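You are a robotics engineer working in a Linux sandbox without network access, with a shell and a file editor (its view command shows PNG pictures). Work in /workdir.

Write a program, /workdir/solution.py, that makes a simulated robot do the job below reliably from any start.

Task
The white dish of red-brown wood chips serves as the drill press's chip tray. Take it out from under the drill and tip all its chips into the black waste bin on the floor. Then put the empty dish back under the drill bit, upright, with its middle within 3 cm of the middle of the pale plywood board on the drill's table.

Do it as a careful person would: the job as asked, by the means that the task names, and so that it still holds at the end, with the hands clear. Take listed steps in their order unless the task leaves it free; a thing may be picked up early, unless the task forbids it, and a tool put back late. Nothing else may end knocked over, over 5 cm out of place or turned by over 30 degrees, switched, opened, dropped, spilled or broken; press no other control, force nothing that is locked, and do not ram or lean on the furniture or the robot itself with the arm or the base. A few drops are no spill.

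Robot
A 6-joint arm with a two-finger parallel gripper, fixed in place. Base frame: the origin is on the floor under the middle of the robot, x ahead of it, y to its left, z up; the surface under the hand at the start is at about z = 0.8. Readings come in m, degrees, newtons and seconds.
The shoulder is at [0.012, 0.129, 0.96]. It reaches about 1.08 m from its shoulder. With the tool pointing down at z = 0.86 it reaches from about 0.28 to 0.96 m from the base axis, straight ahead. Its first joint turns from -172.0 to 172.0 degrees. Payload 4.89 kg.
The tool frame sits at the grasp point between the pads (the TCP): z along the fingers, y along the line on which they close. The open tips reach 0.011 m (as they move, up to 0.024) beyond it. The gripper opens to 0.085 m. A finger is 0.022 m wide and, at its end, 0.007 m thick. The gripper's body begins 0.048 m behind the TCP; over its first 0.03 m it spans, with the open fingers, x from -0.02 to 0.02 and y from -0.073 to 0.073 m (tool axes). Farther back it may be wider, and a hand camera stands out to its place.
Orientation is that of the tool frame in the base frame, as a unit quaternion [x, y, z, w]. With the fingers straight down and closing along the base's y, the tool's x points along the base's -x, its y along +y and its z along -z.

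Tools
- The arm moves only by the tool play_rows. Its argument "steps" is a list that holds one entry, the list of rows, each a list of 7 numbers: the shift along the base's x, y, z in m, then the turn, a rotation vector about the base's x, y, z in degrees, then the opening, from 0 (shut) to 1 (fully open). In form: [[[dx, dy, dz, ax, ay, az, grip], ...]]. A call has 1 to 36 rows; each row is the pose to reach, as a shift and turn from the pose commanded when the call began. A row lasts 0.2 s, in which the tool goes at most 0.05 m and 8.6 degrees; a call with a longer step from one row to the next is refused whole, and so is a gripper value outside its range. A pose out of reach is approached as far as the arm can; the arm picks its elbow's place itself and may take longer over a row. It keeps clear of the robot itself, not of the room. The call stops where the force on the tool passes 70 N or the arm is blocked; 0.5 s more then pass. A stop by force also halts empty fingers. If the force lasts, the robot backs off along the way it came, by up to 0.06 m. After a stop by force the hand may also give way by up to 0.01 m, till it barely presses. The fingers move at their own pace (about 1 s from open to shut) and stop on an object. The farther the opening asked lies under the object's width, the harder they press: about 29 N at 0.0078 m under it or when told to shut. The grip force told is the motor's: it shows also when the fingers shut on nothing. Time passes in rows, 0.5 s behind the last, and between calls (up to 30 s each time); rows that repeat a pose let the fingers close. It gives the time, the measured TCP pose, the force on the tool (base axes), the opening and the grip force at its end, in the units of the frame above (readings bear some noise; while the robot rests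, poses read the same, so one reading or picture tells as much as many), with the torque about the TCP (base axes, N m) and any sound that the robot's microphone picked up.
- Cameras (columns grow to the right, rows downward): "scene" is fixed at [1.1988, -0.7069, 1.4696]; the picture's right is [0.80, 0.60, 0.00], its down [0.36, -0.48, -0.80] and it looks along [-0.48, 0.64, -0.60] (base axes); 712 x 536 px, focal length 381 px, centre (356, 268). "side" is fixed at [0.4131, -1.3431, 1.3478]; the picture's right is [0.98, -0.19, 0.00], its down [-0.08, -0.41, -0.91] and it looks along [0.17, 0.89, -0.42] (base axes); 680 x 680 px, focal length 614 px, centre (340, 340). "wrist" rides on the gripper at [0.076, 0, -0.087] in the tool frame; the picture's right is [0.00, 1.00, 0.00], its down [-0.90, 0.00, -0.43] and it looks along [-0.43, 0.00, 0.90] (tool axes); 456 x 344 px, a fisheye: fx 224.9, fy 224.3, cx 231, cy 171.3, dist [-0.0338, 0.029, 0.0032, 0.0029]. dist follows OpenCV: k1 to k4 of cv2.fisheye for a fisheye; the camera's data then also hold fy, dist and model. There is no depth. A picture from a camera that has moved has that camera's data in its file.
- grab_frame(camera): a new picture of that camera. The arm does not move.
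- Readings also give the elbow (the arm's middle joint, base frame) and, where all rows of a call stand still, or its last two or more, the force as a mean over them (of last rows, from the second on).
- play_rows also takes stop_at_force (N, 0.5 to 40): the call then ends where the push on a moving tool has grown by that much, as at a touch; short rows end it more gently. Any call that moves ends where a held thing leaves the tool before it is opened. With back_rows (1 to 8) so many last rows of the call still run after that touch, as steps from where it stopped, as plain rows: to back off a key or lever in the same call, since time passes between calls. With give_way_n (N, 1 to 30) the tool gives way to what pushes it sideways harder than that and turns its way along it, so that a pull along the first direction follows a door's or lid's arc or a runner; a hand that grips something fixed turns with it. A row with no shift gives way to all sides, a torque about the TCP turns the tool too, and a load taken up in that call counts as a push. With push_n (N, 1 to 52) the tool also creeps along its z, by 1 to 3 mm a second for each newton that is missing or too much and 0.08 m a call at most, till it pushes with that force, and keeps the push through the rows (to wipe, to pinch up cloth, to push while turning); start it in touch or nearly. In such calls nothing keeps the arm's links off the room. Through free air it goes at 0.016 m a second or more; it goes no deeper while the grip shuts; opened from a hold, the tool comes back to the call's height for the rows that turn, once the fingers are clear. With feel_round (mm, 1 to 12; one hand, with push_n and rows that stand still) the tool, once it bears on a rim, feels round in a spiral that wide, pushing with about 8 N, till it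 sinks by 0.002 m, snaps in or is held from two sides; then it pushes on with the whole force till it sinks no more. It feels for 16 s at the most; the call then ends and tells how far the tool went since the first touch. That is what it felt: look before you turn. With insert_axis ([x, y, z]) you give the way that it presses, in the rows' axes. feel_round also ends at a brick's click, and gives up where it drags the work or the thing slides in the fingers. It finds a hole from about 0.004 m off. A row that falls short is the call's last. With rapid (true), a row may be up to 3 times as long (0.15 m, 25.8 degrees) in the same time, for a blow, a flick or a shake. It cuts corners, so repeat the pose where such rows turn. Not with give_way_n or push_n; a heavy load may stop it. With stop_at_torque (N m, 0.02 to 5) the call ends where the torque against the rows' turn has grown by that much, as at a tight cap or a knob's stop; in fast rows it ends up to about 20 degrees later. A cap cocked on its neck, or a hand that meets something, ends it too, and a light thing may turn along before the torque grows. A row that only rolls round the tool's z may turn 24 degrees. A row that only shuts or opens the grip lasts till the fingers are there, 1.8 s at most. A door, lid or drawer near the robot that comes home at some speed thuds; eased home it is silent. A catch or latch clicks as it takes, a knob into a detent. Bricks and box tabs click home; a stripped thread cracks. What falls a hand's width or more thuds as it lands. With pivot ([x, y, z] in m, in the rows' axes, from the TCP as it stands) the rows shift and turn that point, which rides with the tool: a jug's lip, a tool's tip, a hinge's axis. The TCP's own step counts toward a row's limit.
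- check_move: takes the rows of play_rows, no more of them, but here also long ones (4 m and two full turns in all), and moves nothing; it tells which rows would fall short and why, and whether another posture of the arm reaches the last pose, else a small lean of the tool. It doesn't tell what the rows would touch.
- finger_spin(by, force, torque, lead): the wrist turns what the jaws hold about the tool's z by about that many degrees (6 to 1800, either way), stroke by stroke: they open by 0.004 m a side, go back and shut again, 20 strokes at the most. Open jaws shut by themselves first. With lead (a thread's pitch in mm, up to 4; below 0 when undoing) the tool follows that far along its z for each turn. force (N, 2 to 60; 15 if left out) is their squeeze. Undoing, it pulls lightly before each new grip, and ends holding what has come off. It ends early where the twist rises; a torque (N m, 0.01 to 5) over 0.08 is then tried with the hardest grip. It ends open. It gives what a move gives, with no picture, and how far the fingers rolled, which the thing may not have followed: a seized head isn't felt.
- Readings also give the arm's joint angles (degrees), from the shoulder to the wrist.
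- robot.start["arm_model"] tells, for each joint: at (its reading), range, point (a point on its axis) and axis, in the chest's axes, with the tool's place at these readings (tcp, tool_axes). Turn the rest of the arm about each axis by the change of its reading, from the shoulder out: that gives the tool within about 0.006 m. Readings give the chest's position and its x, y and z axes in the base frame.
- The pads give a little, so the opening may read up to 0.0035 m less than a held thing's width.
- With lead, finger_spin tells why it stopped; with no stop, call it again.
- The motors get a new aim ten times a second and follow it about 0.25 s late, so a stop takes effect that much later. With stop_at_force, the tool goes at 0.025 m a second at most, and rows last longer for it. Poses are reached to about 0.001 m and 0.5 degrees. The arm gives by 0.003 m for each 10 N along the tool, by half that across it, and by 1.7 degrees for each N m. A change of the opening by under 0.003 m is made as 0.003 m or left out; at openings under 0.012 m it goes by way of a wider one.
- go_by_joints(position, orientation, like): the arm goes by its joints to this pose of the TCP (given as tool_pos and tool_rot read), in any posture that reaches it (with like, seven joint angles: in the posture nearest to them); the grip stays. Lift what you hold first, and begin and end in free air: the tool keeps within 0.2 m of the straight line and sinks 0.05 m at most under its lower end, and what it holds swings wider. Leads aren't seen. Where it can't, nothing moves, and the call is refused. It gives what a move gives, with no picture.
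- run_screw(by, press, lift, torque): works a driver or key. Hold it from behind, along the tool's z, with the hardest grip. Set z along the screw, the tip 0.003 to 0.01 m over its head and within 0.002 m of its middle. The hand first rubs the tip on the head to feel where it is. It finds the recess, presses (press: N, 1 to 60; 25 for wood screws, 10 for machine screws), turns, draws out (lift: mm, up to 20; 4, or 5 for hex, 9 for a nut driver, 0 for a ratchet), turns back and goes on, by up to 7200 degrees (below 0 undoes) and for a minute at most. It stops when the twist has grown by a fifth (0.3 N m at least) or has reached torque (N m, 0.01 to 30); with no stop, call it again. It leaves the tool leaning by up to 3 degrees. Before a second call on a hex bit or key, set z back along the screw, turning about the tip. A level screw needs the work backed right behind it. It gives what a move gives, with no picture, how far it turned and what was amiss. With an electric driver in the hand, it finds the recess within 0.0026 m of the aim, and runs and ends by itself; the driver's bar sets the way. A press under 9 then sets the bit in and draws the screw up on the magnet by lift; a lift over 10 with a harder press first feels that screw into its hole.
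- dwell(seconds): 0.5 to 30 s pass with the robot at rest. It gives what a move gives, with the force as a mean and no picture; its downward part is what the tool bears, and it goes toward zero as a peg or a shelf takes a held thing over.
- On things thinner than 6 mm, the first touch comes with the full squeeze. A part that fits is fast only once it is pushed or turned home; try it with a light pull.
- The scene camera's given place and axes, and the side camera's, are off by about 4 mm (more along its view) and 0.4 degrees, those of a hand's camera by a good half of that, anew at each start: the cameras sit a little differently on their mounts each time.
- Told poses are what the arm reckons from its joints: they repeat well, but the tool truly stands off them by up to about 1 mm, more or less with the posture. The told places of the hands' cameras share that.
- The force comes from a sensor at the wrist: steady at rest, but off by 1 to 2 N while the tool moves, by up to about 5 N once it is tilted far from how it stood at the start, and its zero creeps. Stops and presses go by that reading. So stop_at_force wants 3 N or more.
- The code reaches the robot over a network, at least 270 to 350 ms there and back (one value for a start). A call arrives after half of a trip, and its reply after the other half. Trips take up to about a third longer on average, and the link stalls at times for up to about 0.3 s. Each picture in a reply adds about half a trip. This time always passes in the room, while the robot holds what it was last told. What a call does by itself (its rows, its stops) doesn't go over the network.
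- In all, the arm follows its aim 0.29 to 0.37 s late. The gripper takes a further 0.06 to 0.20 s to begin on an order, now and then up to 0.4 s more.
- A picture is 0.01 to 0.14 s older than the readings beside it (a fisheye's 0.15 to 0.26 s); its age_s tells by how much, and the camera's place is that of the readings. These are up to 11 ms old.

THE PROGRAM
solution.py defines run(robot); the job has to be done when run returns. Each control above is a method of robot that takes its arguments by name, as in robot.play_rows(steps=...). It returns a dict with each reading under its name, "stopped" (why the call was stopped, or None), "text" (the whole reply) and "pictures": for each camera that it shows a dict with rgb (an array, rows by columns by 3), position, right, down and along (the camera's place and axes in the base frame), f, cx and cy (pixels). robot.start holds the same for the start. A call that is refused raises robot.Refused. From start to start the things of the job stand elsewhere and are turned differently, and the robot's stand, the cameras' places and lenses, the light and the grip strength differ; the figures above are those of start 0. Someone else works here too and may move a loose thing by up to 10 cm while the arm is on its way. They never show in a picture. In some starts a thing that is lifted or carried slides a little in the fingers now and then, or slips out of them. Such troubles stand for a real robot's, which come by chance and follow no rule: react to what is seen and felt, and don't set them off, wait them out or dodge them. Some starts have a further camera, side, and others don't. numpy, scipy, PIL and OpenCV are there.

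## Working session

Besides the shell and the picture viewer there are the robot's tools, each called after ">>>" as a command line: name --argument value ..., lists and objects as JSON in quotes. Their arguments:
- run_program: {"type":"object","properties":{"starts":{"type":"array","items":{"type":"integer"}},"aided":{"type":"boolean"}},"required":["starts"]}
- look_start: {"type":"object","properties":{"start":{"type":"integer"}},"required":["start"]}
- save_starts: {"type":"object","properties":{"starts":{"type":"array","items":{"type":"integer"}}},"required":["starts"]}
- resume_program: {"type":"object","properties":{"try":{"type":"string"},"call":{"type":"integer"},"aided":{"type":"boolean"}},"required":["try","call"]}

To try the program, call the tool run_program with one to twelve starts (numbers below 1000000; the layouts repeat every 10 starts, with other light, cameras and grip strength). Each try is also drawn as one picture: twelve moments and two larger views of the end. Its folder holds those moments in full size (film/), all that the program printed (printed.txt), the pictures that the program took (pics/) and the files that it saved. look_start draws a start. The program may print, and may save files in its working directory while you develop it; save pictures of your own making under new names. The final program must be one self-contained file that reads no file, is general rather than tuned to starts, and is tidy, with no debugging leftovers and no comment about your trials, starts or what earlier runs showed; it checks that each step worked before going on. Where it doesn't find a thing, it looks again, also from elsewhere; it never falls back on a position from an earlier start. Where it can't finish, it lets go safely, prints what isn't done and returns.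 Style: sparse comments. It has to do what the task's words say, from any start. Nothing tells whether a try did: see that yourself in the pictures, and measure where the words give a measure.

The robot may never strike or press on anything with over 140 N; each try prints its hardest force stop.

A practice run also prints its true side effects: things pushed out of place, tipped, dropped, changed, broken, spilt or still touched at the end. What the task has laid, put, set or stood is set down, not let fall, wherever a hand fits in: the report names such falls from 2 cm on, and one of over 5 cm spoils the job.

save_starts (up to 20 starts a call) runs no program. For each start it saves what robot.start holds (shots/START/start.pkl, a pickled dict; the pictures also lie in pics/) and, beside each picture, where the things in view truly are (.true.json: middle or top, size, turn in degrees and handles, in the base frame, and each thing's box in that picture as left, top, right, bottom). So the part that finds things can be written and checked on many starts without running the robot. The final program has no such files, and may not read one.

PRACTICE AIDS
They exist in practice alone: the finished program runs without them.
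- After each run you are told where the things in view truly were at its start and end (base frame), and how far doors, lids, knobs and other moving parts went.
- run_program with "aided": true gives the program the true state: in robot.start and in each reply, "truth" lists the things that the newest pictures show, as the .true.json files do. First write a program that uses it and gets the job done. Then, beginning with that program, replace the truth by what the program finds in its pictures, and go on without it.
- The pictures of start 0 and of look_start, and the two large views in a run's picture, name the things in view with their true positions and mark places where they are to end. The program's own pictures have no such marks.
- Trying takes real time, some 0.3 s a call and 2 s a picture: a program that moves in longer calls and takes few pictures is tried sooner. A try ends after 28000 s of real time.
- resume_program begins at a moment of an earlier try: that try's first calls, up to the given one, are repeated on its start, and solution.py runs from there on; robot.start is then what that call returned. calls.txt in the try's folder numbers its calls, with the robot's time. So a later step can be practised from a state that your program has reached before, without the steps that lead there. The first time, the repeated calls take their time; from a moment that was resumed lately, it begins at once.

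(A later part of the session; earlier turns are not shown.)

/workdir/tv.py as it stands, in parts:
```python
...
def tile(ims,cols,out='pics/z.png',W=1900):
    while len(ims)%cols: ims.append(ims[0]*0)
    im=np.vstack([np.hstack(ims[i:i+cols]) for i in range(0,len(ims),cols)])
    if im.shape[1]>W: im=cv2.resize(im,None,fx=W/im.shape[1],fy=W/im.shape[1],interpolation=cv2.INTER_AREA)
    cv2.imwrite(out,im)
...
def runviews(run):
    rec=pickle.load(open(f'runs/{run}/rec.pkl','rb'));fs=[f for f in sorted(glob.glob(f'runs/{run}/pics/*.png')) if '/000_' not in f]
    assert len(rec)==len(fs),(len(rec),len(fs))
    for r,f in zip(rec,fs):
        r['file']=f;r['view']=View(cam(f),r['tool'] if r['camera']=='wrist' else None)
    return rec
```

```bash
cd /workdir && head -42 runs/008_start0/printed.txt | cut -c1-170; echo; head -68 runs/008_start1/printed.txt | cut -c1-170; cat > crops.py <<'EOF'
from tv import *
import sys
run=sys.argv[1];R={r['n']:r for r in runviews(run)};ims=[]
for n in map(int,sys.argv[2:]):
    im=cv2.resize(cv2.imread(R[n]['file'])[60:290,50:280],None,fx=2.06,fy=2.06,interpolation=cv2.INTER_CUBIC);cv2.putText(im,str(n),(5,20),0,.7,(0,0,255),2);ims.append(im)
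tile(ims,4)
EOF
python3 crops.py 008_start0 18 33 41 48 50 60 74 76 2>&1 | tail -1;  python3 -c "
from tv import *
print([(r['n'],r['tag']) for r in runviews('008_start0')])"
```

```text
find_board [1] t=2 [0.309 0.235 1.3  ]
   [1] spot_board 0.30 [ 0.632   0.442   0.997  -0.7692] err [ 13. -36.  15.]
   [3] spot_board 0.39 [ 0.624   0.474   0.979  -0.7337] err [ 5. -4. -3.]
   [3] fit_board 0.85 [ 0.6216  0.4811  0.9847 -0.7923] err [2.6 3.1 2.7]
   [5] fit_board 0.85 [ 0.6213  0.4807  0.9847 -0.795 ] err [2.3 2.7 2.7]
   [5] is_bare True
find_bin [5] t=12 [0.462 0.358 1.154]
   [7] spot_bin 0.67 [ 0.76   -0.2138  0.    ] err [2.  4.2]
   [7] spot_chips 0.87 [0.5663 0.5957 0.9847] err [2.3 4.7]
   [7] fit_standing 0.83 [0.564  0.5914 0.9847] err [0.  0.4]
take [7] t=12 [0.462 0.358 1.154]
   [9] spot_chips 0.99 [0.559  0.5864 0.9847] err [-5.  -4.6]
   [9] fit_standing 0.98 [0.563  0.5912 0.9847] err [-1.   0.2]
   [11] spot_chips 1.00 [0.558  0.5862 0.9847] err [-6.  -4.8]
   [11] fit_standing 0.68 [0.5633 0.5917 0.9847] err [-0.7  0.7]
close_on [11] t=20 [0.516 0.546 1.056]
   [14] stopped in row 24: the force on the tool changed by as much as was asked; the commanded po [1.2, -0.7, 0.1] 0.0084 []
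   slid in True [ 0.0006 -0.001   0.0063] true rel [ -0.3 -37.4  27.8] tilt 0 foot 0.982
   [17] fit_gripped 0.52 off [-2.  -2.1 -2.8] w 0.0059 f 28.2 true rel [ -0.8 -35.8  28.2] tilt 0 foot 0.982
lift_out [17] t=34 [0.53  0.558 1.009]
   [20] fit_slip 0.45 slide 0.1 [0.1] est rel [  0.  -36.4  31.7] w 0.0059 true rel [ -0.4 -35.6  28.6] tilt 0 foot 0.992 at [0.47 0.5  1.02]
   [22] fit_slip 0.42 slide 0.0 [-0.1] est rel [  0.  -36.3  31.7] w 0.0059 true rel [ -0.9 -35.6  29.1] tilt 0 foot 1.031 at [0.42 0.45 1.06]
empty [22] t=43 [0.418 0.449 1.059]
go_to_bin [22] t=43 [0.418 0.449 1.059]
   pour [0.34 0.  ] [250.  40.] way 0.86
   [24] fit_slip 0.54 slide 0.4 [-0.3] est rel [  0.  -36.2  32.3] w 0.0059 true rel [ -1.1 -35.2  29.4] tilt 1 foot 1.081 at [0.52 0.27 1.11]
   [26] fit_slip 0.52 slide 0.4 [0.] est rel [  0.  -36.3  32.1] w 0.0059 true rel [ -0.7 -36.   28.8] tilt 1 foot 0.993 at [0.6  0.14 1.02]
   [28] fit_slip 0.44 slide 0.6 [0.1] est rel [  0.  -36.4  32.2] w 0.0059 true rel [ -0.8 -35.6  28.7] tilt 1 foot 0.824 at [0.68 0.03 0.85]
   [28] spot_bin 0.61 [ 0.7562 -0.2163  0.    ] err [-1.8  1.7]
   [30] fit_slip 0.38 slide 1.0 [0.5] est rel [  0.  -36.5  32.3] w 0.0059 true rel [ -0.  -35.4  29.3] tilt 1 foot 0.659 at [ 0.73 -0.09  0.69]
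   [30] spot_bin 0.42 [ 0.7562 -0.2188  0.    ] err [-1.8 -0.8]
   [35] fit_slip 0.26 slide -0.5 [-0.5] est rel [  0.  -36.2  31.5] w 0.0059 true rel [ -0.7 -36.1  29.5] tilt 1 foot 0.658 at [ 0.72 -0.09  0.69]
   [35] chips_seen 0.0000
put_back [35] t=81 [ 0.725 -0.094  0.687]
   [37] fit_slip 0.30 slide 0.9 [0.1] est rel [  0.  -36.4  32.5] w 0.0059 true rel [ -0.2 -35.7  28.6] tilt 1 foot 0.839 at [0.65 0.03 0.87]
   [39] fit_slip 0.43 slide 1.0 [0.2] est rel [  0.  -36.4  32.5] w 0.0059 true rel [  0.1 -36.1  28.8] tilt 1 foot 1.025 at [0.55 0.13 1.05]
   [41] fit_slip 0.26 slide 0.8 [0.2] est rel [  0.  -36.4  32.3] w 0.0059 true rel [ -0.7 -35.3  29.8] tilt 1 foot 1.035 at [0.48 0.34 1.06]
   [41] fit_board 1.00 [ 0.621   0.4805  0.9847 -0.7916] err [2.  2.5 2.7]
   [43] fit_slip 0.35 slide -0.2 [-0.1] est rel [  0.  -36.3  31.5] w 0.0059 true rel [ -1.1 -36.3  28.5] tilt 1 foot 0.996 at [0.55 0.41 1.03]
set_down [44] t=102 [0.588 0.448 1.025]
   [45] stopped in row 15: the force on the tool changed by as much as was asked; the commanded po [0.8, -1.0, 0.2] 0.0059 []
inspect [47] t=110 [0.574 0.435 1.05 ]

find_board [1] t=2 [0.127 0.367 1.297]
   [1] spot_board 0.65 [ 0.062   0.712   0.968  -0.0136] err [ 12. -14. -14.]
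   [3]  [-0.4, -0.4, 0.1] 0.0213 ["out of reach, approached as far as the arm can: row 15 (row 15: the arm would meet the robot's body; short by 0.007 m and 8.0 degrees)"
   [5] spot_board 0.01 [ 0.734   0.436   0.91   -1.6058] err [ 684. -290.  -72.]
   [7] spot_board 0.34 [0.06   0.748  0.973  0.0109] err [10. 22. -9.]
   [7] fit_board 1.00 [ 0.0532  0.7301  0.9816 -0.0062] err [ 3.2  4.1 -0.4]
   [9] fit_board 1.00 [ 0.0529  0.7293  0.9821 -0.0064] err [2.9 3.3 0.1]
   [9] is_bare True
find_bin [9] t=22 [0.027 0.53  1.151]
   [11] spot_bin 0.75 [0.8337 0.2676 0.    ] err [-2.3 -1.4]
   [11] spot_chips 1.00 [0.0229 0.6943 0.9821] err [ 1.9 -3.7]
   [11] fit_standing 0.79 [0.0244 0.6985 0.9821] err [3.4 0.5]
take [11] t=22 [0.027 0.53  1.151]
   [13] spot_chips 1.00 [0.0244 0.6985 0.9821] err [3.4 0.5]
   [13] fit_standing 0.79 [0.0239 0.6988 0.9821] err [2.9 0.8]
   [15] spot_chips 1.00 [0.0339 0.6988 0.9821] err [12.9  0.8]
   [15] fit_standing 0.60 [0.0247 0.6988 0.9821] err [3.7 0.8]
close_on [15] t=28 [0.023 0.634 1.053]
   [18] stopped in row 22: the force on the tool changed by as much as was asked; the commanded po [-0.9, 0.7, 1.7] 0.0088 []
   slid in True [-0.0005 -0.0012  0.0027] true rel [ -1.2 -36.5  27.9] tilt 0 foot 0.982
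   [21] fit_gripped 0.47 off [ 4.1  0.3 -5.3] w 0.006 f 33.9 true rel [  0.8 -36.   28.3] tilt 0 foot 0.982
lift_out [21] t=41 [0.024 0.649 1.01 ]
   [24] fit_slip 0.47 slide 0.2 [-0.1] est rel [  0.  -36.3  32. ] w 0.006 true rel [  1.1 -36.3  28.1] tilt 0 foot 0.992 at [0.02 0.63 1.02]
   [26] fit_slip 0.37 slide -0.4 [-0.5] est rel [  0.  -36.1  31.7] w 0.006 true rel [  0.9 -36.3  28.9] tilt 0 foot 1.032 at [0.02 0.56 1.06]
empty [26] t=48 [0.024 0.56  1.06 ]
go_to_bin [26] t=48 [0.024 0.56  1.06 ]
   pour [0.22 0.  ] [160. -80.] way 1.12
   [28] fit_slip 0.50 slide 0.5 [-0.1] est rel [  0.  -36.3  32.2] w 0.006 true rel [  1.  -35.7  28.5] tilt 0 foot 1.032 at [0.16 0.52 1.06]
   [30] fit_slip 0.52 slide -0.6 [-0.4] est rel [  0.  -36.2  31.3] w 0.006 true rel [  1.  -36.3  28.4] tilt 0 foot 1.033 at [0.28 0.45 1.06]
   [32] fit_slip 0.39 slide -1.5 [-1.3] est rel [  0.  -35.9  31. ] w 0.006 true rel [  0.3 -35.9  28.8] tilt 0 foot 1.005 at [0.37 0.37 1.03]
   [34] fit_slip 0.42 slide -1.9 [-1.4] est rel [  0.  -35.8  30.7] w 0.006 true rel [  0.6 -35.7  28. ] tilt 0 foot 0.905 at [0.47 0.37 0.93]
   [36] fit_slip 0.50 slide -2.5 [-1.6] est rel [  0.  -35.8  30.2] w 0.006 true rel [  0.8 -35.6  27.9] tilt 0 foot 0.81 at [0.57 0.34 0.84]
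   [36] spot_bin 0.34 [0.8225 0.2763 0.    ] err [-13.5   7.3]
   [38] fit_slip 0.44 slide -2.6 [-1.9] est rel [  0.  -35.7  30.2] w 0.006 true rel [  0.7 -36.4  28.8] tilt 1 foot 0.716 at [0.66 0.29 0.74]
   [38] spot_bin 0.62 [0.8325 0.2688 0.    ] err [-3.5 -0.2]
   [40] fit_slip 0.42 slide -2.5 [-2.] est rel [  0.  -35.6  30.4] w 0.006 true rel [  0.9 -36.6  28.4] tilt 0 foot 0.627 at [0.75 0.23 0.65]
   [40] spot_bin 0.50 [0.835  0.2688 0.    ] err [-1.  -0.2]
   [42] fit_slip 0.46 slide -2.1 [-2.7] est rel [  0.  -35.4  31.2] w 0.0057 true rel [  0.4 -36.2  31.2] tilt 3 foot 0.535 at [0.82 0.15 0.57]
   [42] spot_bin 0.29 [0.8387 0.2701 0.    ] err [2.7 1.1]
   [49] fit_slip 0.38 slide -2.5 [-2.7] est rel [  0.  -35.4  30.9] w 0.0057 true rel [  0.7 -35.8  31.6] tilt 3 foot 0.534 at [0.82 0.15 0.57]
   [49] chips_seen 0.0000
put_back [49] t=107 [0.822 0.149 0.567]
   [51] fit_slip 0.28 slide 2.8 [-3.6] est rel [  0.  -35.   36.7] w 0.0052 true rel [ -0.1 -35.6  36. ] tilt 2 foot 0.598 at [0.76 0.24 0.63]
   !! put_back Slid 
rest [51] t=111 [0.757 0.242 0.634]
   [53] fit_slip 0.32 slide 8.4 [-3.] est rel [  0.  -35.2  41.9] w 0.0047 true rel [ -0.3 -35.3  39.6] tilt 1 foot 0.801 at [0.51 0.32 0.84]
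   [55] fit_slip 0.30 slide 8.5 [-3.] est rel [  0.  -35.2  42.1] w 0.0047 true rel [  0.7 -35.4  40. ] tilt 3 foot 0.816 at [0.24 0.38 0.85]
set_down [55] t=120 [0.24  0.379 0.853]
   [56] stopped in row 15: the force on the tool changed by as much as was asked; the commanded po [-1.2, 0.2, -0.1] 0.0047 []
take [58] t=128 [0.254 0.368 0.868]
close_on [58] t=128 [0.254 0.368 0.868]
   [61] stopped in row 21: the force on the tool changed by as much as was asked; the commanded po [-0.7, 0.6, 0.3] 0.0099 []
   slid in True [-0.0001 -0.0001  0.0032] true rel [  0.  -38.1  27.5] tilt 0 foot 0.8
   [64] fit_gripped 0.40 off [ 2.5 -0.3 -2.4] w 0.006 f 33.8 true rel [  0.1 -35.8  29.2] tilt 0 foot 0.8
lift_out [64] t=140 [0.24  0.38  0.828]
   [67] fit_slip 0.35 slide 0.9 [0.3] est rel [  0.  -36.4  32.3] w 0.006 true rel [  0.9 -35.9  29.2] tilt 0 foot 0.849 at [0.24 0.38 0.88]
put_back [67] t=144 [0.239 0.38  0.878]
   [69] fit_slip 0.35 slide 0.6 [0.] est rel [  0.  -36.3  32.3] w 0.006 true rel [  0.2 -35.6  29.5] tilt 0 foot 0.883 at [0.22 0.4  0.91]
   [71] fit_slip 0.40 slide -1.8 [-0.7] est rel [  0.  -36.1  30.4] w 0.006 true rel [  0.3 -36.3  29.7] tilt 0 foot 0.917 at [0.2  0.43 0.95]
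   [73] fit_slip 0.33 slide -1.8 [-0.7] est rel [  0.  -36.1  30.4] w 0.006 true rel [  0.1 -36.1  29.9] tilt 0 foot 0.95 at [0.18 0.45 0.98]
   [75] fit_slip 0.38 slide -1.4 [-0.2] est rel [  0.  -36.3  30.4] w 0.006 true rel [  0.2 -35.8  29.4] tilt 0 foot 0.984 at [0.15 0.47 1.01]
   [77] fit_slip 0.37 slide 4.2 [-0.9] est rel [  0.  -36.   36.5] w 0.0047 true rel [ -0.3 -35.5  34.8] tilt 1 foot 1.01 at [0.13 0.49 1.04]
   !! put_back Slid 
rest [77] t=164 [0.125 0.492 1.045]
   [79] fit_slip 0.38 slide 10.3 [-1.6] est rel [  0.  -35.7  43. ] w 0.0047 true rel [ -0.3 -35.8  41.1] tilt 0 foot 0.816 at [0.15 0.41 0.85]
set_down [79] t=168 [0.153 0.407 0.854]
   [80] stopped in row 15: the force on the tool changed by as much as was asked; the commanded po [1.9, 0.7, 0.3] 0.0047 []
take [82] t=177 [0.136 0.406 0.869]
KeyError: 18
[(3, 'find_board'), (5, 'find_board'), (6, 'find_bin'), (7, 'find_bin'), (9, 'take'), (11, 'take'), (17, 'close_on'), (20, 'lift_out'), (22, 'lift_out'), (24, 'go_to_bin'), (26, 'go_to_bin'), (28, 'go_to_bin'), (30, 'go_to_bin'), (35, 'empty'), (37, 'put_back'), (39, 'put_back'), (41, 'put_back'), (43, 'put_back'), (48, 'inspect'), (50, 'inspect'), (52, 'take'), (54, 'take'), (60, 'close_on'), (63, 'lift_out'), (65, 'lift_out'), (67, 'put_back'), (69, 'put_back'), (74, 'inspect'), (76, 'inspect')]
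```

```bash
cd /workdir && ls && cat build.sh && wc -l src/*.py dev/*.py && cat src/a_base.py src/b_vision.py
```

```text
build.sh
crops.py
dev
geo.py
lib.py
mont.py
pics
runs
sheet.py
shots
solution.py
src
start0
summ.py
t1.py
t2.py
t3.py
t4.py
t5.py
t6.py
t7.py
t8.py
t_board.py
t_plan.py
t_plan2.py
t_plan3.py
tv.py
#!/bin/bash
cd /workdir; cat src/*.py > lib.py
if [ "$1" = final ]; then cp lib.py solution.py; else cat lib.py dev/log.py > solution.py; fi
python3 -c "import solution"
  135 src/a_base.py
  270 src/b_vision.py
  127 src/c_plan.py
   71 src/d_arm.py
  357 src/e_job.py
   41 dev/explore1.py
   53 dev/explore2.py
   61 dev/explore3.py
   37 dev/explore4.py
   82 dev/log.py
  154 dev/motion.py
  104 dev/plan.py
   16 dev/x1.py
 1508 total
"""Empties the drill press's chip dish into the waste bin and puts it back under the bit."""
import itertools

import cv2
import numpy as np
from scipy.ndimage import uniform_filter1d
from scipy.optimize import least_squares
from scipy.spatial.transform import Rotation

UP = np.array([0.0, 0.0, 1.0])

DISH_R, DISH_H, DISH_WALL = 0.0495, 0.034, 0.003
BOARD_L, BOARD_W = 0.326, 0.175
BIN_R, BIN_H = 0.153, 0.351
BENCH_BELOW_BOARD = 0.182

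JAW, FINGERTIP = 0.085, 0.024
STRADDLE, SLIM = 0.021, 0.009
LEAN = np.radians(25)
BITE = 0.028
STANDOFF = 0.045
LIFT = 0.010
FULL_TIP = np.radians(133)
DISH_SEEN, BIN_SEEN = 0.18, 0.2

# Boxes round the fixed parts, from the board's middle: along it, toward the column, up.
FIXTURES = np.array([
    [-2.00, 0.26, -0.43, 0.50, -1.00, -BENCH_BELOW_BOARD],  # bench
    [-0.22, 0.25, -0.14, 0.25, -0.18, 0.00],  # drill table
    [0.35, 0.42, -0.11, 0.11, -1.00, 0.01],  # roller stand
    [-0.04, 0.04, 0.14, 0.23, 0.00, 0.30],  # column
    [-0.005, 0.005, 0.019, 0.029, 0.057, 0.17],  # bit
    [-0.025, 0.025, 0.00, 0.05, 0.165, 0.27],  # chuck
    [-0.07, 0.07, -0.045, 0.40, 0.26, 0.45],  # head
    [-0.03, 0.02, -0.08, 0.00, 0.30, 0.38],  # switch
    [-0.09, 0.09, -0.09, 0.40, 0.42, 0.56],  # belt cover
    [0.07, 0.17, -0.02, 0.30, 0.18, 0.52],  # feed handle
    [-0.10, -0.06, 0.00, 0.05, 0.26, 0.35],  # quill lock
    [-2.00, 2.00, 0.45, 0.60, -1.00, 1.50],  # wall
])
# Balls round the hand and its camera, in the tool frame: x, y, z, radius.
HAND_BALLS = np.array([
    [0, 0.014, -0.015, 0.015], [0, -0.014, -0.015, 0.015], [0, 0.03, -0.045, 0.018], [0, -0.03, -0.045, 0.018],
    [0, 0.046, -0.07, 0.02], [0, -0.046, -0.07, 0.02], [0, 0, -0.1, 0.042], [0, 0, -0.14, 0.042],
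    [0, 0, -0.19, 0.042], [0.08, 0, -0.095, 0.03],
])
LINK_R = 0.055
MAST, MAST_TO_ELBOW = np.array([-0.09, -0.17]), 0.128


class Trouble(Exception):
    """The job can't go on."""


class Slid(Exception):
    """The dish needs a fresh grip."""


class Lost(Exception):
    """The dish has left the fingers."""


# ---------------------------------------------------------------- poses

def heading(angle):
    return np.stack([np.cos(angle), np.sin(angle), np.zeros_like(angle)], -1)


def azimuth(v):
    return np.arctan2(v[..., 1], v[..., 0])


def wrap(angle):
    return (angle + np.pi) % (2 * np.pi) - np.pi


def turn(axis, angle):
    return Rotation.from_rotvec(np.asarray(axis) * np.asarray(angle)[..., None]).as_matrix()


def pose(p, R=np.eye(3)):
    p = np.asarray(p)
    T = np.zeros(np.broadcast_shapes(p.shape[:-1], R.shape[:-2]) + (4, 4))
    T[..., :3, :3], T[..., :3, 3], T[..., 3, 3] = R, p, 1
    return T


def place(T):
    return T[..., :3, 3]


def shifted(T, by):
    return pose(place(T) + by, T[..., :3, :3])


def apply(T, points):
    return points @ np.swapaxes(T[..., :3, :3], -1, -2) + place(T)[..., None, :]


def rotation_between(A, B):
    return Rotation.from_matrix(B[..., :3, :3] @ np.swapaxes(A[..., :3, :3], -1, -2)).as_rotvec()


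def blend(A, B, s):
    s = np.asarray(s)
    return pose(place(A) + s[..., None] * (place(B) - place(A)), turn(rotation_between(A, B), s) @ A[..., :3, :3])


def distance(a, b):
    return np.linalg.norm(a - b, axis=-1)


def step_lengths(path):
    return distance(place(path[1:]), place(path[:-1]))


def leaning(p, facing, lean):
    """The hand at p, its fingers leaning toward facing and closing that way, its camera on the right."""
    z = np.sin(lean) * heading(facing) - np.cos(lean) * UP
    x = heading(facing - np.pi / 2)
    return pose(p, np.c_[x, np.cross(z, x), z])


def pinch(dish_at, facing):
    """The hand on the near wall of a dish that stands at dish_at."""
    rim = leaning(dish_at - (DISH_R - DISH_WALL / 2) * heading(facing) + DISH_H * UP, facing, LEAN)
    return shifted(rim, (BITE - FINGERTIP) * rim[:3, 2])


def backed(T, distance):
    return shifted(T, -distance * T[:3, 2])


# The dish in the tool frame. Its own frame has the origin under its middle and x away from the fingers.
IDEAL_HOLD = np.linalg.inv(pinch(np.zeros(3), 0.0))


# ---------------------------------------------------------------- seeing

# The fingers and knuckles as the hand camera sees them when nearly shut: one half, in the tool frame.
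HAND_OUTLINE = np.array([[0.012, 0, 0.028], [0.012, 0.021, 0.028], [0.016, 0.03, -0.012], [0.02, 0.045, -0.02],
                         [0.022, 0.075, -0.055], [0.05, 0.075, -0.085], [0.05, 0, -0.09]])


class View:
    """One picture. Its maps are NaN where the lens's edge, the hand or the dish at hold hides the room."""

    def __init__(self, camera, tool=None, hold=None):
        self.camera = camera
        self.position = np.asarray(camera["position"], float)
        self.axes = np.array([camera["right"], camera["down"], camera["along"]], float)
        self.tool = tool
        rgb = cv2.GaussianBlur(np.asarray(camera["rgb"], np.float32), (0, 0), 0.7)
        hidden = np.zeros(rgb.shape[:2], np.uint8)
        if camera.get("model") == "fisheye":
            cv2.circle(hidden, (int(camera["cx"]), int(camera["cy"])), int(1.03 * camera["f"]), 1, -1)
            hidden = 1 - hidden
        if tool is not None:
            corners = np.r_[HAND_OUTLINE, HAND_OUTLINE[::-1] * [1, -1, 1]]
            outline = np.linspace(corners, np.roll(corners, -1, 0), 6, axis=1).reshape(-1, 3)
            cv2.fillPoly(hidden, [self.pixels(apply(tool, outline)).astype(np.int32)], 1)
        if hold is not None:
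            dish = self.pixels(apply(tool @ hold, np.r_[circle(DISH_R + 0.004, DISH_H), circle(DISH_R - 0.01)]))
            cv2.fillConvexPoly(hidden, cv2.convexHull(dish.astype(np.int32)), 1)
        rgb[hidden > 0] = np.nan
        self.pale = np.log(rgb.min(2) + 12)
        self.bright = np.log(rgb.mean(2) + 12)
        self.warmth = np.log((rgb[..., 0] + 4) / (rgb[..., 2] + 4))
        self.chips = np.clip((np.log((rgb[..., 0] + 4) / (rgb[..., 1] + 4)) - 0.42) / 0.14, 0, 1)
        self.layers = np.dstack([self.pale, self.warmth, self.chips])

    def pixels(self, points):
        c = self.camera
        x, y, z = np.moveaxis((points - self.position) @ self.axes.T, -1, 0)
        if c.get("model") == "fisheye":
            off = np.hypot(x, y) + 1e-9
            t = np.arctan2(off, z)
            scale = t * np.polyval(np.r_[c["dist"][::-1], 1], t * t) / off
        else:
            scale = 1 / np.maximum(z, 1e-3)
        return np.stack([c["cx"] + c["f"] * scale * x, c["cy"] + c.get("fy", c["f"]) * scale * y], -1)

    @staticmethod
    def read(image, pixels):
        grid = np.clip(pixels, -9, 9999).astype(np.float32).reshape(-1, pixels.shape[-2], 2)
        values = cv2.remap(image, grid, None, cv2.INTER_LINEAR, borderValue=[np.nan] * 4)
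        return values.reshape(pixels.shape[:-1] + image.shape[2:])

    def at(self, image, points):
        return self.read(image, self.pixels(points))

    def normals(self, outline):
        """The pixels of closed outlines (anticlockwise from above), and their outward directions."""
        pixels = self.pixels(outline)
        along = np.roll(pixels, -1, -2) - np.roll(pixels, 1, -2)
        return pixels, along[..., ::-1] * [-1, 1] / (np.linalg.norm(along, axis=-1, keepdims=True) + 1e-6)

    def across(self, image, outline, gap):
        """The map read so many pixels inside of the outlines and outside of them."""
        pixels, outward = self.normals(outline)
        return self.read(image, pixels - gap * outward), self.read(image, pixels + gap * outward)


def vote(contrast, scale):
    """Mean agreement along the last axis, from -1 to 1; hidden points count as 0."""
    return np.nan_to_num(contrast / (np.abs(contrast) + scale)).mean(-1)


def seen_mean(values):
    seen = np.isfinite(values)
    return np.where(seen, values, 0).sum(-1) / np.maximum(seen.sum(-1), 1), seen.mean(-1)


def lattice(*axes):
    return np.stack(np.meshgrid(*axes, indexing="ij"), -1).reshape(-1, len(axes))


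def scored(score, candidates):
    return np.concatenate([score(part) for part in np.array_split(candidates, len(candidates) // 4000 + 1)])


def climb(score, guess, steps, reach=2, rounds=3):
    """Best parameters on a lattice about the guess, made finer each round."""
    best, steps = np.asarray(guess, float), np.asarray(steps, float)
    for _ in range(rounds):
        candidates = best + lattice(*[np.arange(-n, n + 1) * step if step else [0.0]
                                      for n, step in zip(np.broadcast_to(reach, steps.shape), steps)])
        scores = scored(score, candidates)
        best, steps, reach = candidates[scores.argmax()], steps / 2, 2
    return best, scores.max()


def circle(radius, z=0.0, count=48):
    return radius * heading(np.arange(count) * 2 * np.pi / count) + z * UP


def rectangle(grow, per_side):
    corners = np.array([[1, 1, 0], [-1, 1, 0], [-1, -1, 0], [1, -1, 0]]) * [BOARD_L / 2 + grow, BOARD_W / 2 + grow, 0]
    share = (np.arange(per_side)[:, None] + 0.5) / per_side
    return (corners[:, None] + share * (np.roll(corners, -1, 0) - corners)[:, None]).reshape(-1, 3)


def board_pose(p):
    return pose(p[..., :3], turn(UP, p[..., 3]))


def board_patch(view, p, per_side=4):
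    """How well a pale, plain rectangle with a dark border on all sides fits."""
    T = board_pose(p)
    inner, outer = apply(T, rectangle(-0.016, per_side)), apply(T, rectangle(0.016, per_side))
    contrast = view.at(view.pale, inner) - view.at(view.pale, outer) - 0.25 - np.abs(view.at(view.warmth, inner))
    sides = vote(contrast.reshape(-1, 4, per_side), 0.3)
    return (sides.mean(1) + sides.min(1)) / 2


def spot_board(view, origin):
    """The likeliest board in a picture, anywhere in reach: (score, [x, y, z, yaw])."""
    cells = lattice(np.arange(-1.1, 1.2, 0.018), np.arange(-1.1, 1.1, 0.018), np.arange(0.88, 1.1, 0.035))
    distance = np.linalg.norm(cells[:, :2] - origin[:2], axis=1)
    cells = cells[(distance > 0.5) & (distance < 1.1) & (cells[:, 2] < view.position[2] - 0.15)]
    if not len(cells):
        return -1.0, None
    facing = azimuth(cells - origin)
    probes = cells[:, None] + np.array([-0.09, 0, 0.09])[:, None] * heading(facing - np.pi / 2)[:, None]
    plain = scored(lambda P: (view.at(view.pale, P) > np.nanpercentile(view.pale, 60)).sum(1), probes) >= 2
    if not plain.any():
        return -1.0, None
    candidates = np.concatenate([np.c_[cells[plain], facing[plain] + np.radians(off - 90)]
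                                 for off in range(-40, 41, 10)])
    scores = scored(lambda p: board_patch(view, p), candidates)
    fits = [climb(lambda p: board_patch(view, p, 8), candidates[i], [0.008, 0.008, 0.012, 0.06], rounds=2)
            for i in np.argsort(-scores)[:4]]
    best, score = max(fits, key=lambda fit: fit[1])
    return score, best


def board_edges(view, p, reach):
    """Where the picture darkens most across the board's outline: (pixels, normals); NaN where it doesn't."""
    pixels, outward = view.normals(apply(board_pose(p), rectangle(0, 24)))
    offsets = np.arange(-reach - 1, reach + 1.1, 0.25)
    profile = np.exp(view.read(view.pale, pixels[:, None] + offsets[:, None] * outward[:, None]))
    drop = profile[:, :-8] - profile[:, 8:]
    best = np.nan_to_num(drop).argmax(1)
    sharp = drop.max(1) > 0.12 * profile[:, 0]
    edges = np.where(sharp[:, None], pixels + offsets[4:-4][best, None] * outward, np.nan)
    return edges, outward, np.isfinite(drop).all(1)


def fit_board(views, guess, level=False):
    """The board's outline fitted to all the views: ([x, y, z, yaw], share of its visible edge that agrees)."""
    free = np.array([1, 1, 0 if level else 1, 5])
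    best, _ = climb(lambda p: sum(board_patch(view, p, 8) for view in views), guess, 0.01 * free, 3, 2)
    for reach in (14, 8, 4, 3):
        found = [board_edges(view, best, reach) for view in views]

        def misses(step):
            outline = apply(board_pose(best + step * free), rectangle(0, 24))
            return np.concatenate([((view.pixels(outline) - edges) * outward).sum(1)
                                   for view, (edges, outward, _) in zip(views, found)])

        step = least_squares(lambda step: np.nan_to_num(misses(step)), np.zeros(4), loss="cauchy", f_scale=reach / 5).x
        agrees = np.abs(misses(step)) < 2
        best = best + step * free
    visible = np.concatenate([seen for _, _, seen in found])
    return best, agrees[visible].mean() if visible.mean() > 0.35 else 0.0


def bin_patch(view, p):
    """How well a black opening with a lighter floor about it fits."""
    centres = np.c_[p, np.zeros(len(p))][:, None]
    inner = view.at(view.bright, centres + circle(BIN_R - 0.025, BIN_H, 24))
    outer = view.at(view.bright, centres + circle(BIN_R + 0.03, BIN_H, 24))
    return vote(outer - inner - 0.15, 0.4)


def bin_edges(view, p):
    rims = np.c_[p, np.zeros(len(p))][:, None] + circle(BIN_R, BIN_H)
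    inner, outer = view.across(view.bright, rims, 2.5)
    return vote(outer - inner, 0.5) + 0.5 * bin_patch(view, p)


def spot_bin(views, near, radius):
    """The likeliest bin within radius of near: (score in the best of the views, place on the floor)."""
    cells = near[:2] + lattice(np.arange(-radius, radius, 0.015), np.arange(-radius, radius, 0.015))
    best = cells[scored(lambda p: sum(bin_patch(view, p) for view in views), cells).argmax()]
    best, _ = climb(lambda p: sum(bin_edges(view, p) for view in views), best, [0.005, 0.005], 5)
    return max(bin_patch(view, best[None])[0] for view in views), np.r_[best, 0.0]


def rim_score(view, T, gap):
    """How well dish poses fit: the rim is a ring free of chips, with an edge on either side of it."""
    outer_edge = apply(T, circle(DISH_R, DISH_H - 0.001, 64))
    inner_edge = apply(T, circle(DISH_R - DISH_WALL, DISH_H, 64))
    near = ((outer_edge - outer_edge.mean(-2, keepdims=True)) * (view.position - outer_edge)).sum(-1) > 0
    rim, beyond = view.across(view.layers, outer_edge, gap)
    within, lip = view.across(view.layers, inner_edge, gap)
    step = uniform_filter1d(np.nan_to_num(rim - beyond), 3, axis=-2, mode="wrap")
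    outline = np.maximum(step[..., 0], -0.6 * step[..., 0]) + np.maximum(-step[..., 1], 0)
    stray = np.maximum(rim[..., 2], beyond[..., 2])
    stray = np.nan_to_num(np.where(near, stray, np.maximum(stray, within[..., 2])))
    inside = (lip - within)[..., 0] * np.where(near, 1, 1 - stray)
    return vote(outline * (1 - stray), 0.15) + vote(inside, 0.15) - stray.mean(-1)


def fit_rim(view, poses, candidates, steps, cost=lambda p: 0):
    """The best of the candidate parameters of poses, refined: (score, parameters)."""
    scores = scored(lambda p: rim_score(view, poses(p), 2.0) - cost(p), candidates)
    fits = [climb(lambda p: rim_score(view, poses(p), 1.3) - cost(p), candidates[i], steps)
            for i in np.argsort(-scores)[:6]]
    best, score = max(fits, key=lambda fit: fit[1])
    return score, best


def chips_seen(view, T):
    """The share of the dish's opening that shows chips."""
    rings = np.concatenate([circle(r, DISH_H, int(3000 * r)) for r in np.arange(0.002, DISH_R - 0.006, 0.002)])
    return seen_mean(view.at(view.chips, apply(T, rings)))[0]


def spot_chips(view, near, radius):
    """The foot of the likeliest dish with chips about near: (score, place)."""
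    cells = near + lattice(np.arange(-radius, radius, 0.005), np.arange(-radius, radius, 0.005), [0.0])
    disc, ring = np.r_[circle(0.01, 0.02, 6), circle(0.024, 0.02, 14)], circle(DISH_R - 0.002, DISH_H, 24)

    def score(p):
        chips, seen = seen_mean(view.at(view.chips, p[:, None] + disc))
        white, _ = seen_mean(np.clip(1.3 - 2 * view.at(view.warmth, p[:, None] + ring), 0, 1))
        return chips * white * np.minimum(2 * seen, 1)

    scores = scored(score, cells)
    return scores.max(), cells[scores.argmax()]


def fit_standing(view, near, radius):
    """The dish standing upright within radius of near, at that height: (score, place)."""
    span = np.arange(-radius, radius, 0.002)
    return fit_rim(view, pose, near + lattice(span, span, [0.0]), [0.001, 0.001, 0])


def fit_gripped(view):
    """A fresh hold as this camera sees it, the error of its mount included: (score, hold)."""
    span = np.arange(-0.009, 0.01, 0.0015)
    score, offset = fit_rim(view, lambda p: view.tool @ shifted(IDEAL_HOLD, p), lattice(span, span, span), [0.0008] * 3)
    return score, shifted(IDEAL_HOLD, offset)


def slid_hold(hold, p):
    """The hold after a slide along the fingers and a droop about the pads."""
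    pads = np.array([0, 0, FINGERTIP - 0.012])
    R = turn([1, 0, 0], p[..., 1])
    return pose(pads - R @ pads + p[..., :1] * UP, R) @ hold


def fit_slip(view, hold, last):
    """How the dish has moved in the fingers since it lay at hold: (score, [slide, droop])."""
    candidates = lattice(np.arange(-0.004, 0.03, 0.001), np.radians(np.arange(-20, 7, 1)))
    return fit_rim(view, lambda p: view.tool @ slid_hold(hold, p), candidates, [0.0005, 0.008],
                   lambda p: np.abs(p - last) @ [2.0, 0.3])


def is_bare(view, spot):
    """Whether the bench shows nothing but wood about the spot."""
    warmth = view.at(view.warmth, spot + np.concatenate([circle(r, count=24) for r in (0.02, 0.04, 0.06, 0.075)]))
    warmth = warmth[np.isfinite(warmth)]
    return len(warmth) > 60 and np.median(warmth) > 0.2 and np.ptp(warmth) < 0.5
```

```bash
cd /workdir && cat src/c_plan.py src/d_arm.py
```

```text
# ---------------------------------------------------------------- planning

class Planner:
    def __init__(self, start):
        model = start["arm_model"]
        points = np.array(model["point"]) + start["chest position"]
        tcp = np.array(model["tcp"]) + start["chest position"]
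        left = heading(np.radians(model["at"][0] + 90))
        self.origin = points[0]
        self.side = (points - self.origin) @ left
        flat = points - np.outer(self.side, left)
        self.upper, self.fore = np.linalg.norm(flat[3] - flat[1]), np.linalg.norm(flat[4] - flat[3])
        link = -np.array(model["axis"][5])
        self.neck = (tcp - points[5]) @ link
        self.hand = np.linalg.norm(tcp - points[5] - self.neck * link)
        self.limits = np.radians(np.delete(model["range"], 2, axis=0))
        self.board = self.bin = None

    def posture(self, path):
        """Joint angles, the places of elbow and wrist joints, and the reach to spare, for each pose."""
        x, z = path[:, :3, 0], path[:, :3, 2]
        wrist = place(path) - self.hand * z
        w = wrist - self.origin
        q1 = azimuth(w) - np.arcsin(np.clip(self.side[5] / np.hypot(w[:, 0], w[:, 1]), -1, 1))
        out, left = heading(q1), heading(q1 + np.pi / 2)
        q5 = np.arccos(np.clip((z * left).sum(1), -1, 1))
        neck = np.unwrap(np.pi / 2 + np.arctan2(-(z * out).sum(1), -z[:, 2]))
        link = np.sin(neck)[:, None] * out + np.cos(neck)[:, None] * UP
        knuckle = wrist - self.neck * link
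        ahead, above = ((knuckle - self.origin) * out).sum(1), knuckle[:, 2] - self.origin[2]
        span = np.hypot(ahead, above)
        q3 = np.arccos(np.clip((span**2 - self.upper**2 - self.fore**2) / (2 * self.upper * self.fore), -1, 1))
        q2 = np.arctan2(ahead, above) - np.arctan2(self.fore * np.sin(q3), self.upper + self.fore * np.cos(q3))
        q4 = q2 + q3 - neck + np.pi / 2
        q6 = np.unwrap(np.arctan2(-(x * np.cross(z, link)).sum(1), -(x * link).sum(1)))
        elbow = self.origin + self.upper * (np.sin(q2)[:, None] * out + np.cos(q2)[:, None] * UP) + self.side[3] * left
        joints = np.stack([elbow, knuckle + (self.side[4] - self.side[5]) * left, knuckle, wrist], 1)
        return np.c_[q1, q2, q3, q4, q5, q6], joints, self.upper + self.fore - span

    def room(self, path, hold=None):
        """For each pose, the clearance of arm, hand and held dish; -1 where the arm can't take the pose."""
        q, joints, spare = self.posture(path)
        hand, hand_r = apply(path, HAND_BALLS[:, :3]), HAND_BALLS[:, 3]
        if hold is not None:
            ring = 0.03 * heading(np.arange(6) * np.pi / 3) + DISH_H / 2 * UP
            hand, hand_r = np.concatenate([hand, apply(path @ hold, ring)], 1), np.r_[hand_r, [0.023] * 6]
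        forearm = joints[:, :1] + np.linspace(0, 1, 7)[:, None] * (joints[:, 1:2] - joints[:, :1])
        balls, radii = np.concatenate([hand, forearm, joints[:, 2:]], 1), np.r_[hand_r, [LINK_R] * 9]
        gap = np.ones(balls.shape[:2])
        if self.board is not None:
            local = apply(np.linalg.inv(self.board), balls)[..., None, :]
            outside = np.maximum(np.maximum(FIXTURES[:, 0::2] - local, local - FIXTURES[:, 1::2]), 0)
            gap = np.linalg.norm(outside, axis=-1).min(-1)
        if self.bin is not None:
            beside = np.maximum(np.linalg.norm(balls[..., :2] - self.bin[:2], axis=-1) - BIN_R, 0)
            gap = np.minimum(gap, np.hypot(beside, np.maximum(balls[..., 2] - BIN_H, 0)))
        to_forearm = np.linalg.norm(hand[:, :, None] - forearm[:, None], axis=-1).min(2) - hand_r - LINK_R
        able = ((q > self.limits[:, 0] + 0.06) & (q < self.limits[:, 1] - 0.06)).all(1)
        able &= (np.sin(q[:, 4]) > 0.27) & (spare > 0.012) & (to_forearm.min(1) > 0.01)
        to_mast = 3 * (distance(joints[:, 0, :2], MAST) - MAST_TO_ELBOW)
        return np.where(able, np.minimum((gap - radii).min(1), to_mast), -1.0)

    def polar(self, T):
        v = place(T) - self.origin
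        return np.array([np.hypot(v[0], v[1]), azimuth(v), v[2]])

    def routes(self, A, B):
        """Ways from A to B that arc round the arm's base, with and without a via point, turning either way."""
        a, b = self.polar(A), self.polar(B)
        least = wrap(azimuth(B[:3, 0]) - azimuth(A[:3, 0]))
        vias = [(a + b) / 2]
        for share, inward, rise in itertools.product((0.02, 0.25, 0.5, 0.75, 0.98), (0, 0.1, 0.2), (0, 0.07)):
            via = a + share * (b - a)
            vias.append([via[0] - inward, via[1], max(a[2], b[2]) + rise])
        for via in vias:
            r, angle, z = np.r_[np.linspace(a, via, 13), np.linspace(via, b, 13)[1:]].T
            points = self.origin + r[:, None] * heading(angle) + z[:, None] * UP
            run = np.r_[0, np.cumsum(np.linalg.norm(np.diff(points, axis=0), axis=1) + 1e-5)]
            share = run / run[-1]
            for yaw in (least, least - np.copysign(2 * np.pi, least)):
                tilt = blend(A, pose(place(A), turn(UP, -yaw) @ B[:3, :3]), share)[:, :3, :3]
                yield run[-1] + 0.03 * abs(yaw), pose(points, turn(UP, share * yaw) @ tilt)

    def route(self, A, B, hold=None, then=None):
        """The shortest clear way from A to B, after which the poses in then can still be run; or None."""
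        at_start, at_end = self.room(A[None], hold)[0], self.room(B[None], hold)[0]
        if at_end < -0.015:
            return None
        for _, way in sorted(self.routes(A, B), key=lambda option: option[0]):
            needed = np.minimum(max(at_start, -0.03) + 0.15 * distance(place(way), place(A)),
                                at_end + 0.15 * distance(place(way), place(B))).clip(max=0.045) - 0.005
            room = self.room(way if then is None else np.r_[way, then], hold)
            if (room[:len(way)] > needed)[1:].all() and (room[len(way):] > 0).all():
                return way
        return None

    def grip(self, dish, facing):
        """The pinch on the standing dish, turned off the given facing as far as the room calls for."""
        def merit(offset):
            T = pinch(dish, facing + offset)
            return min(self.room(np.stack([T, backed(T, STANDOFF)])).min(), 0.015) - 0.006 * abs(offset)

        return pinch(dish, facing + max(np.radians(np.arange(-60, 61, 10)), key=merit))

    def tipping(self, hold, full, height, short, toward, twist):
        """Tool poses that tip the dish over its far lip, from level to the angle full, with the lip over the bin."""
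        angles = np.linspace(0, full, 20)
        outward = azimuth(self.bin - self.origin)
        yaws = outward + toward + twist * (1 - angles / full)
        R = turn(UP, yaws) @ turn([0, 1, 0], angles)
        still_calm = np.clip(1 - angles / np.radians(40), 0, 1)
        lips = self.bin + (BIN_H + height) * UP - 0.015 * heading(yaws)
        lips -= (short + 0.03 * still_calm)[:, None] * heading(outward)
        return pose(lips - R @ [DISH_R, 0, DISH_H], R) @ np.linalg.inv(hold)

    def pours(self, start, hold, full):
        """(Way to the bin, tipping poses), the lowest and best centred first."""
        options = itertools.product(np.arange(0.18, 0.55, 0.04), (0, 0.025, 0.05, 0.075),
                                    np.radians(np.arange(140, 300, 10)), np.radians([0, 40, -40, 80, -80]))
        for option in sorted(options, key=lambda o: o[0] + 2 * o[1] + 40 * o[1]**2 + 0.02 * abs(o[3])):
            tip = self.tipping(hold, full, *option)
            if self.room(tip[[0, 10, -1]], hold).min() > 0.04 and self.room(tip, hold).min() > 0.04:
                way = self.route(start, tip[0], hold, then=tip)
                if way is not None:
                    yield way, tip


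# ---------------------------------------------------------------- moving

def legs(path, speed, spin, seconds):
    """The rows along a path, split into calls of about so many seconds that each start and end gently."""
    turns = np.degrees(np.linalg.norm(rotation_between(path[:-1], path[1:]), axis=1))
    clock = np.r_[0, np.cumsum(np.maximum(step_lengths(path) / speed, turns / spin) + 1e-6)]
    calls = int(np.ceil(clock[-1] / seconds))
    cruise = int(np.ceil(clock[-1] / calls / 0.2))
    ramp = min(4, (cruise + 1) // 2)
    rows = np.arange(1, cruise + ramp + 1)
    pace = np.minimum(np.minimum(rows, rows[::-1]), ramp + 1)
    for call in range(calls):
        at = np.interp((call + np.cumsum(pace) / pace.sum()) * clock[-1] / calls, clock, np.arange(len(path)))
        index = np.minimum(at.astype(int), len(path) - 2)
        yield blend(path[index], path[index + 1], at - index)


class Arm:
    def __init__(self, robot):
        self.robot, self.last = robot, robot.start
        self.opening = STRADDLE

    @property
    def pose(self):
        return pose(self.last["tool_pos"], Rotation.from_quat(self.last["tool_rot"]).as_matrix())

    @property
    def pinching(self):
        return 0.0025 < self.last["width"] < 0.011

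    def play(self, poses, **options):
        here = self.pose
        rows = np.c_[place(poses) - place(here), np.degrees(rotation_between(here, poses)),
                     np.full(len(poses), self.opening / JAW)]
        self.last = self.robot.play_rows(steps=[rows.round(5).tolist()], **options)

    def set_opening(self, opening):
        self.opening = opening
        self.play(self.pose[None])

    def step(self, rows, **options):
        """Runs one call; tells whether the tool got to its end."""
        self.play(rows, **options)
        if self.opening == 0 and not self.pinching:
            raise Lost
        missed = distance(place(self.pose), place(rows[-1])) > 0.01
        missed |= np.linalg.norm(rotation_between(self.pose, rows[-1])) > np.radians(5)
        return not (self.last["stopped"] or missed)

    def strides(self, path, speed=0.15, spin=30.0, seconds=5.0):
        """Follows the path, and yields after each call."""
        for rows in legs(np.array([self.pose, *path]), speed, spin, seconds):
            if not self.step(rows):
                raise Trouble("the arm was stopped on its way")
            yield

    def follow(self, path, **pace):
        for _ in self.strides(path, **pace):
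            pass

    def feel(self, path, speed, force=4.0):
        """Creeps along the path; tells whether something was touched."""
        return not all(self.step(rows, stop_at_force=force) for rows in legs(np.array([self.pose, *path]), speed, 10, 6))

    def picture(self, camera):
        return self.robot.grab_frame(camera=camera)["pictures"][camera]

    def look(self):
        return View(self.picture("wrist"), self.pose)
```

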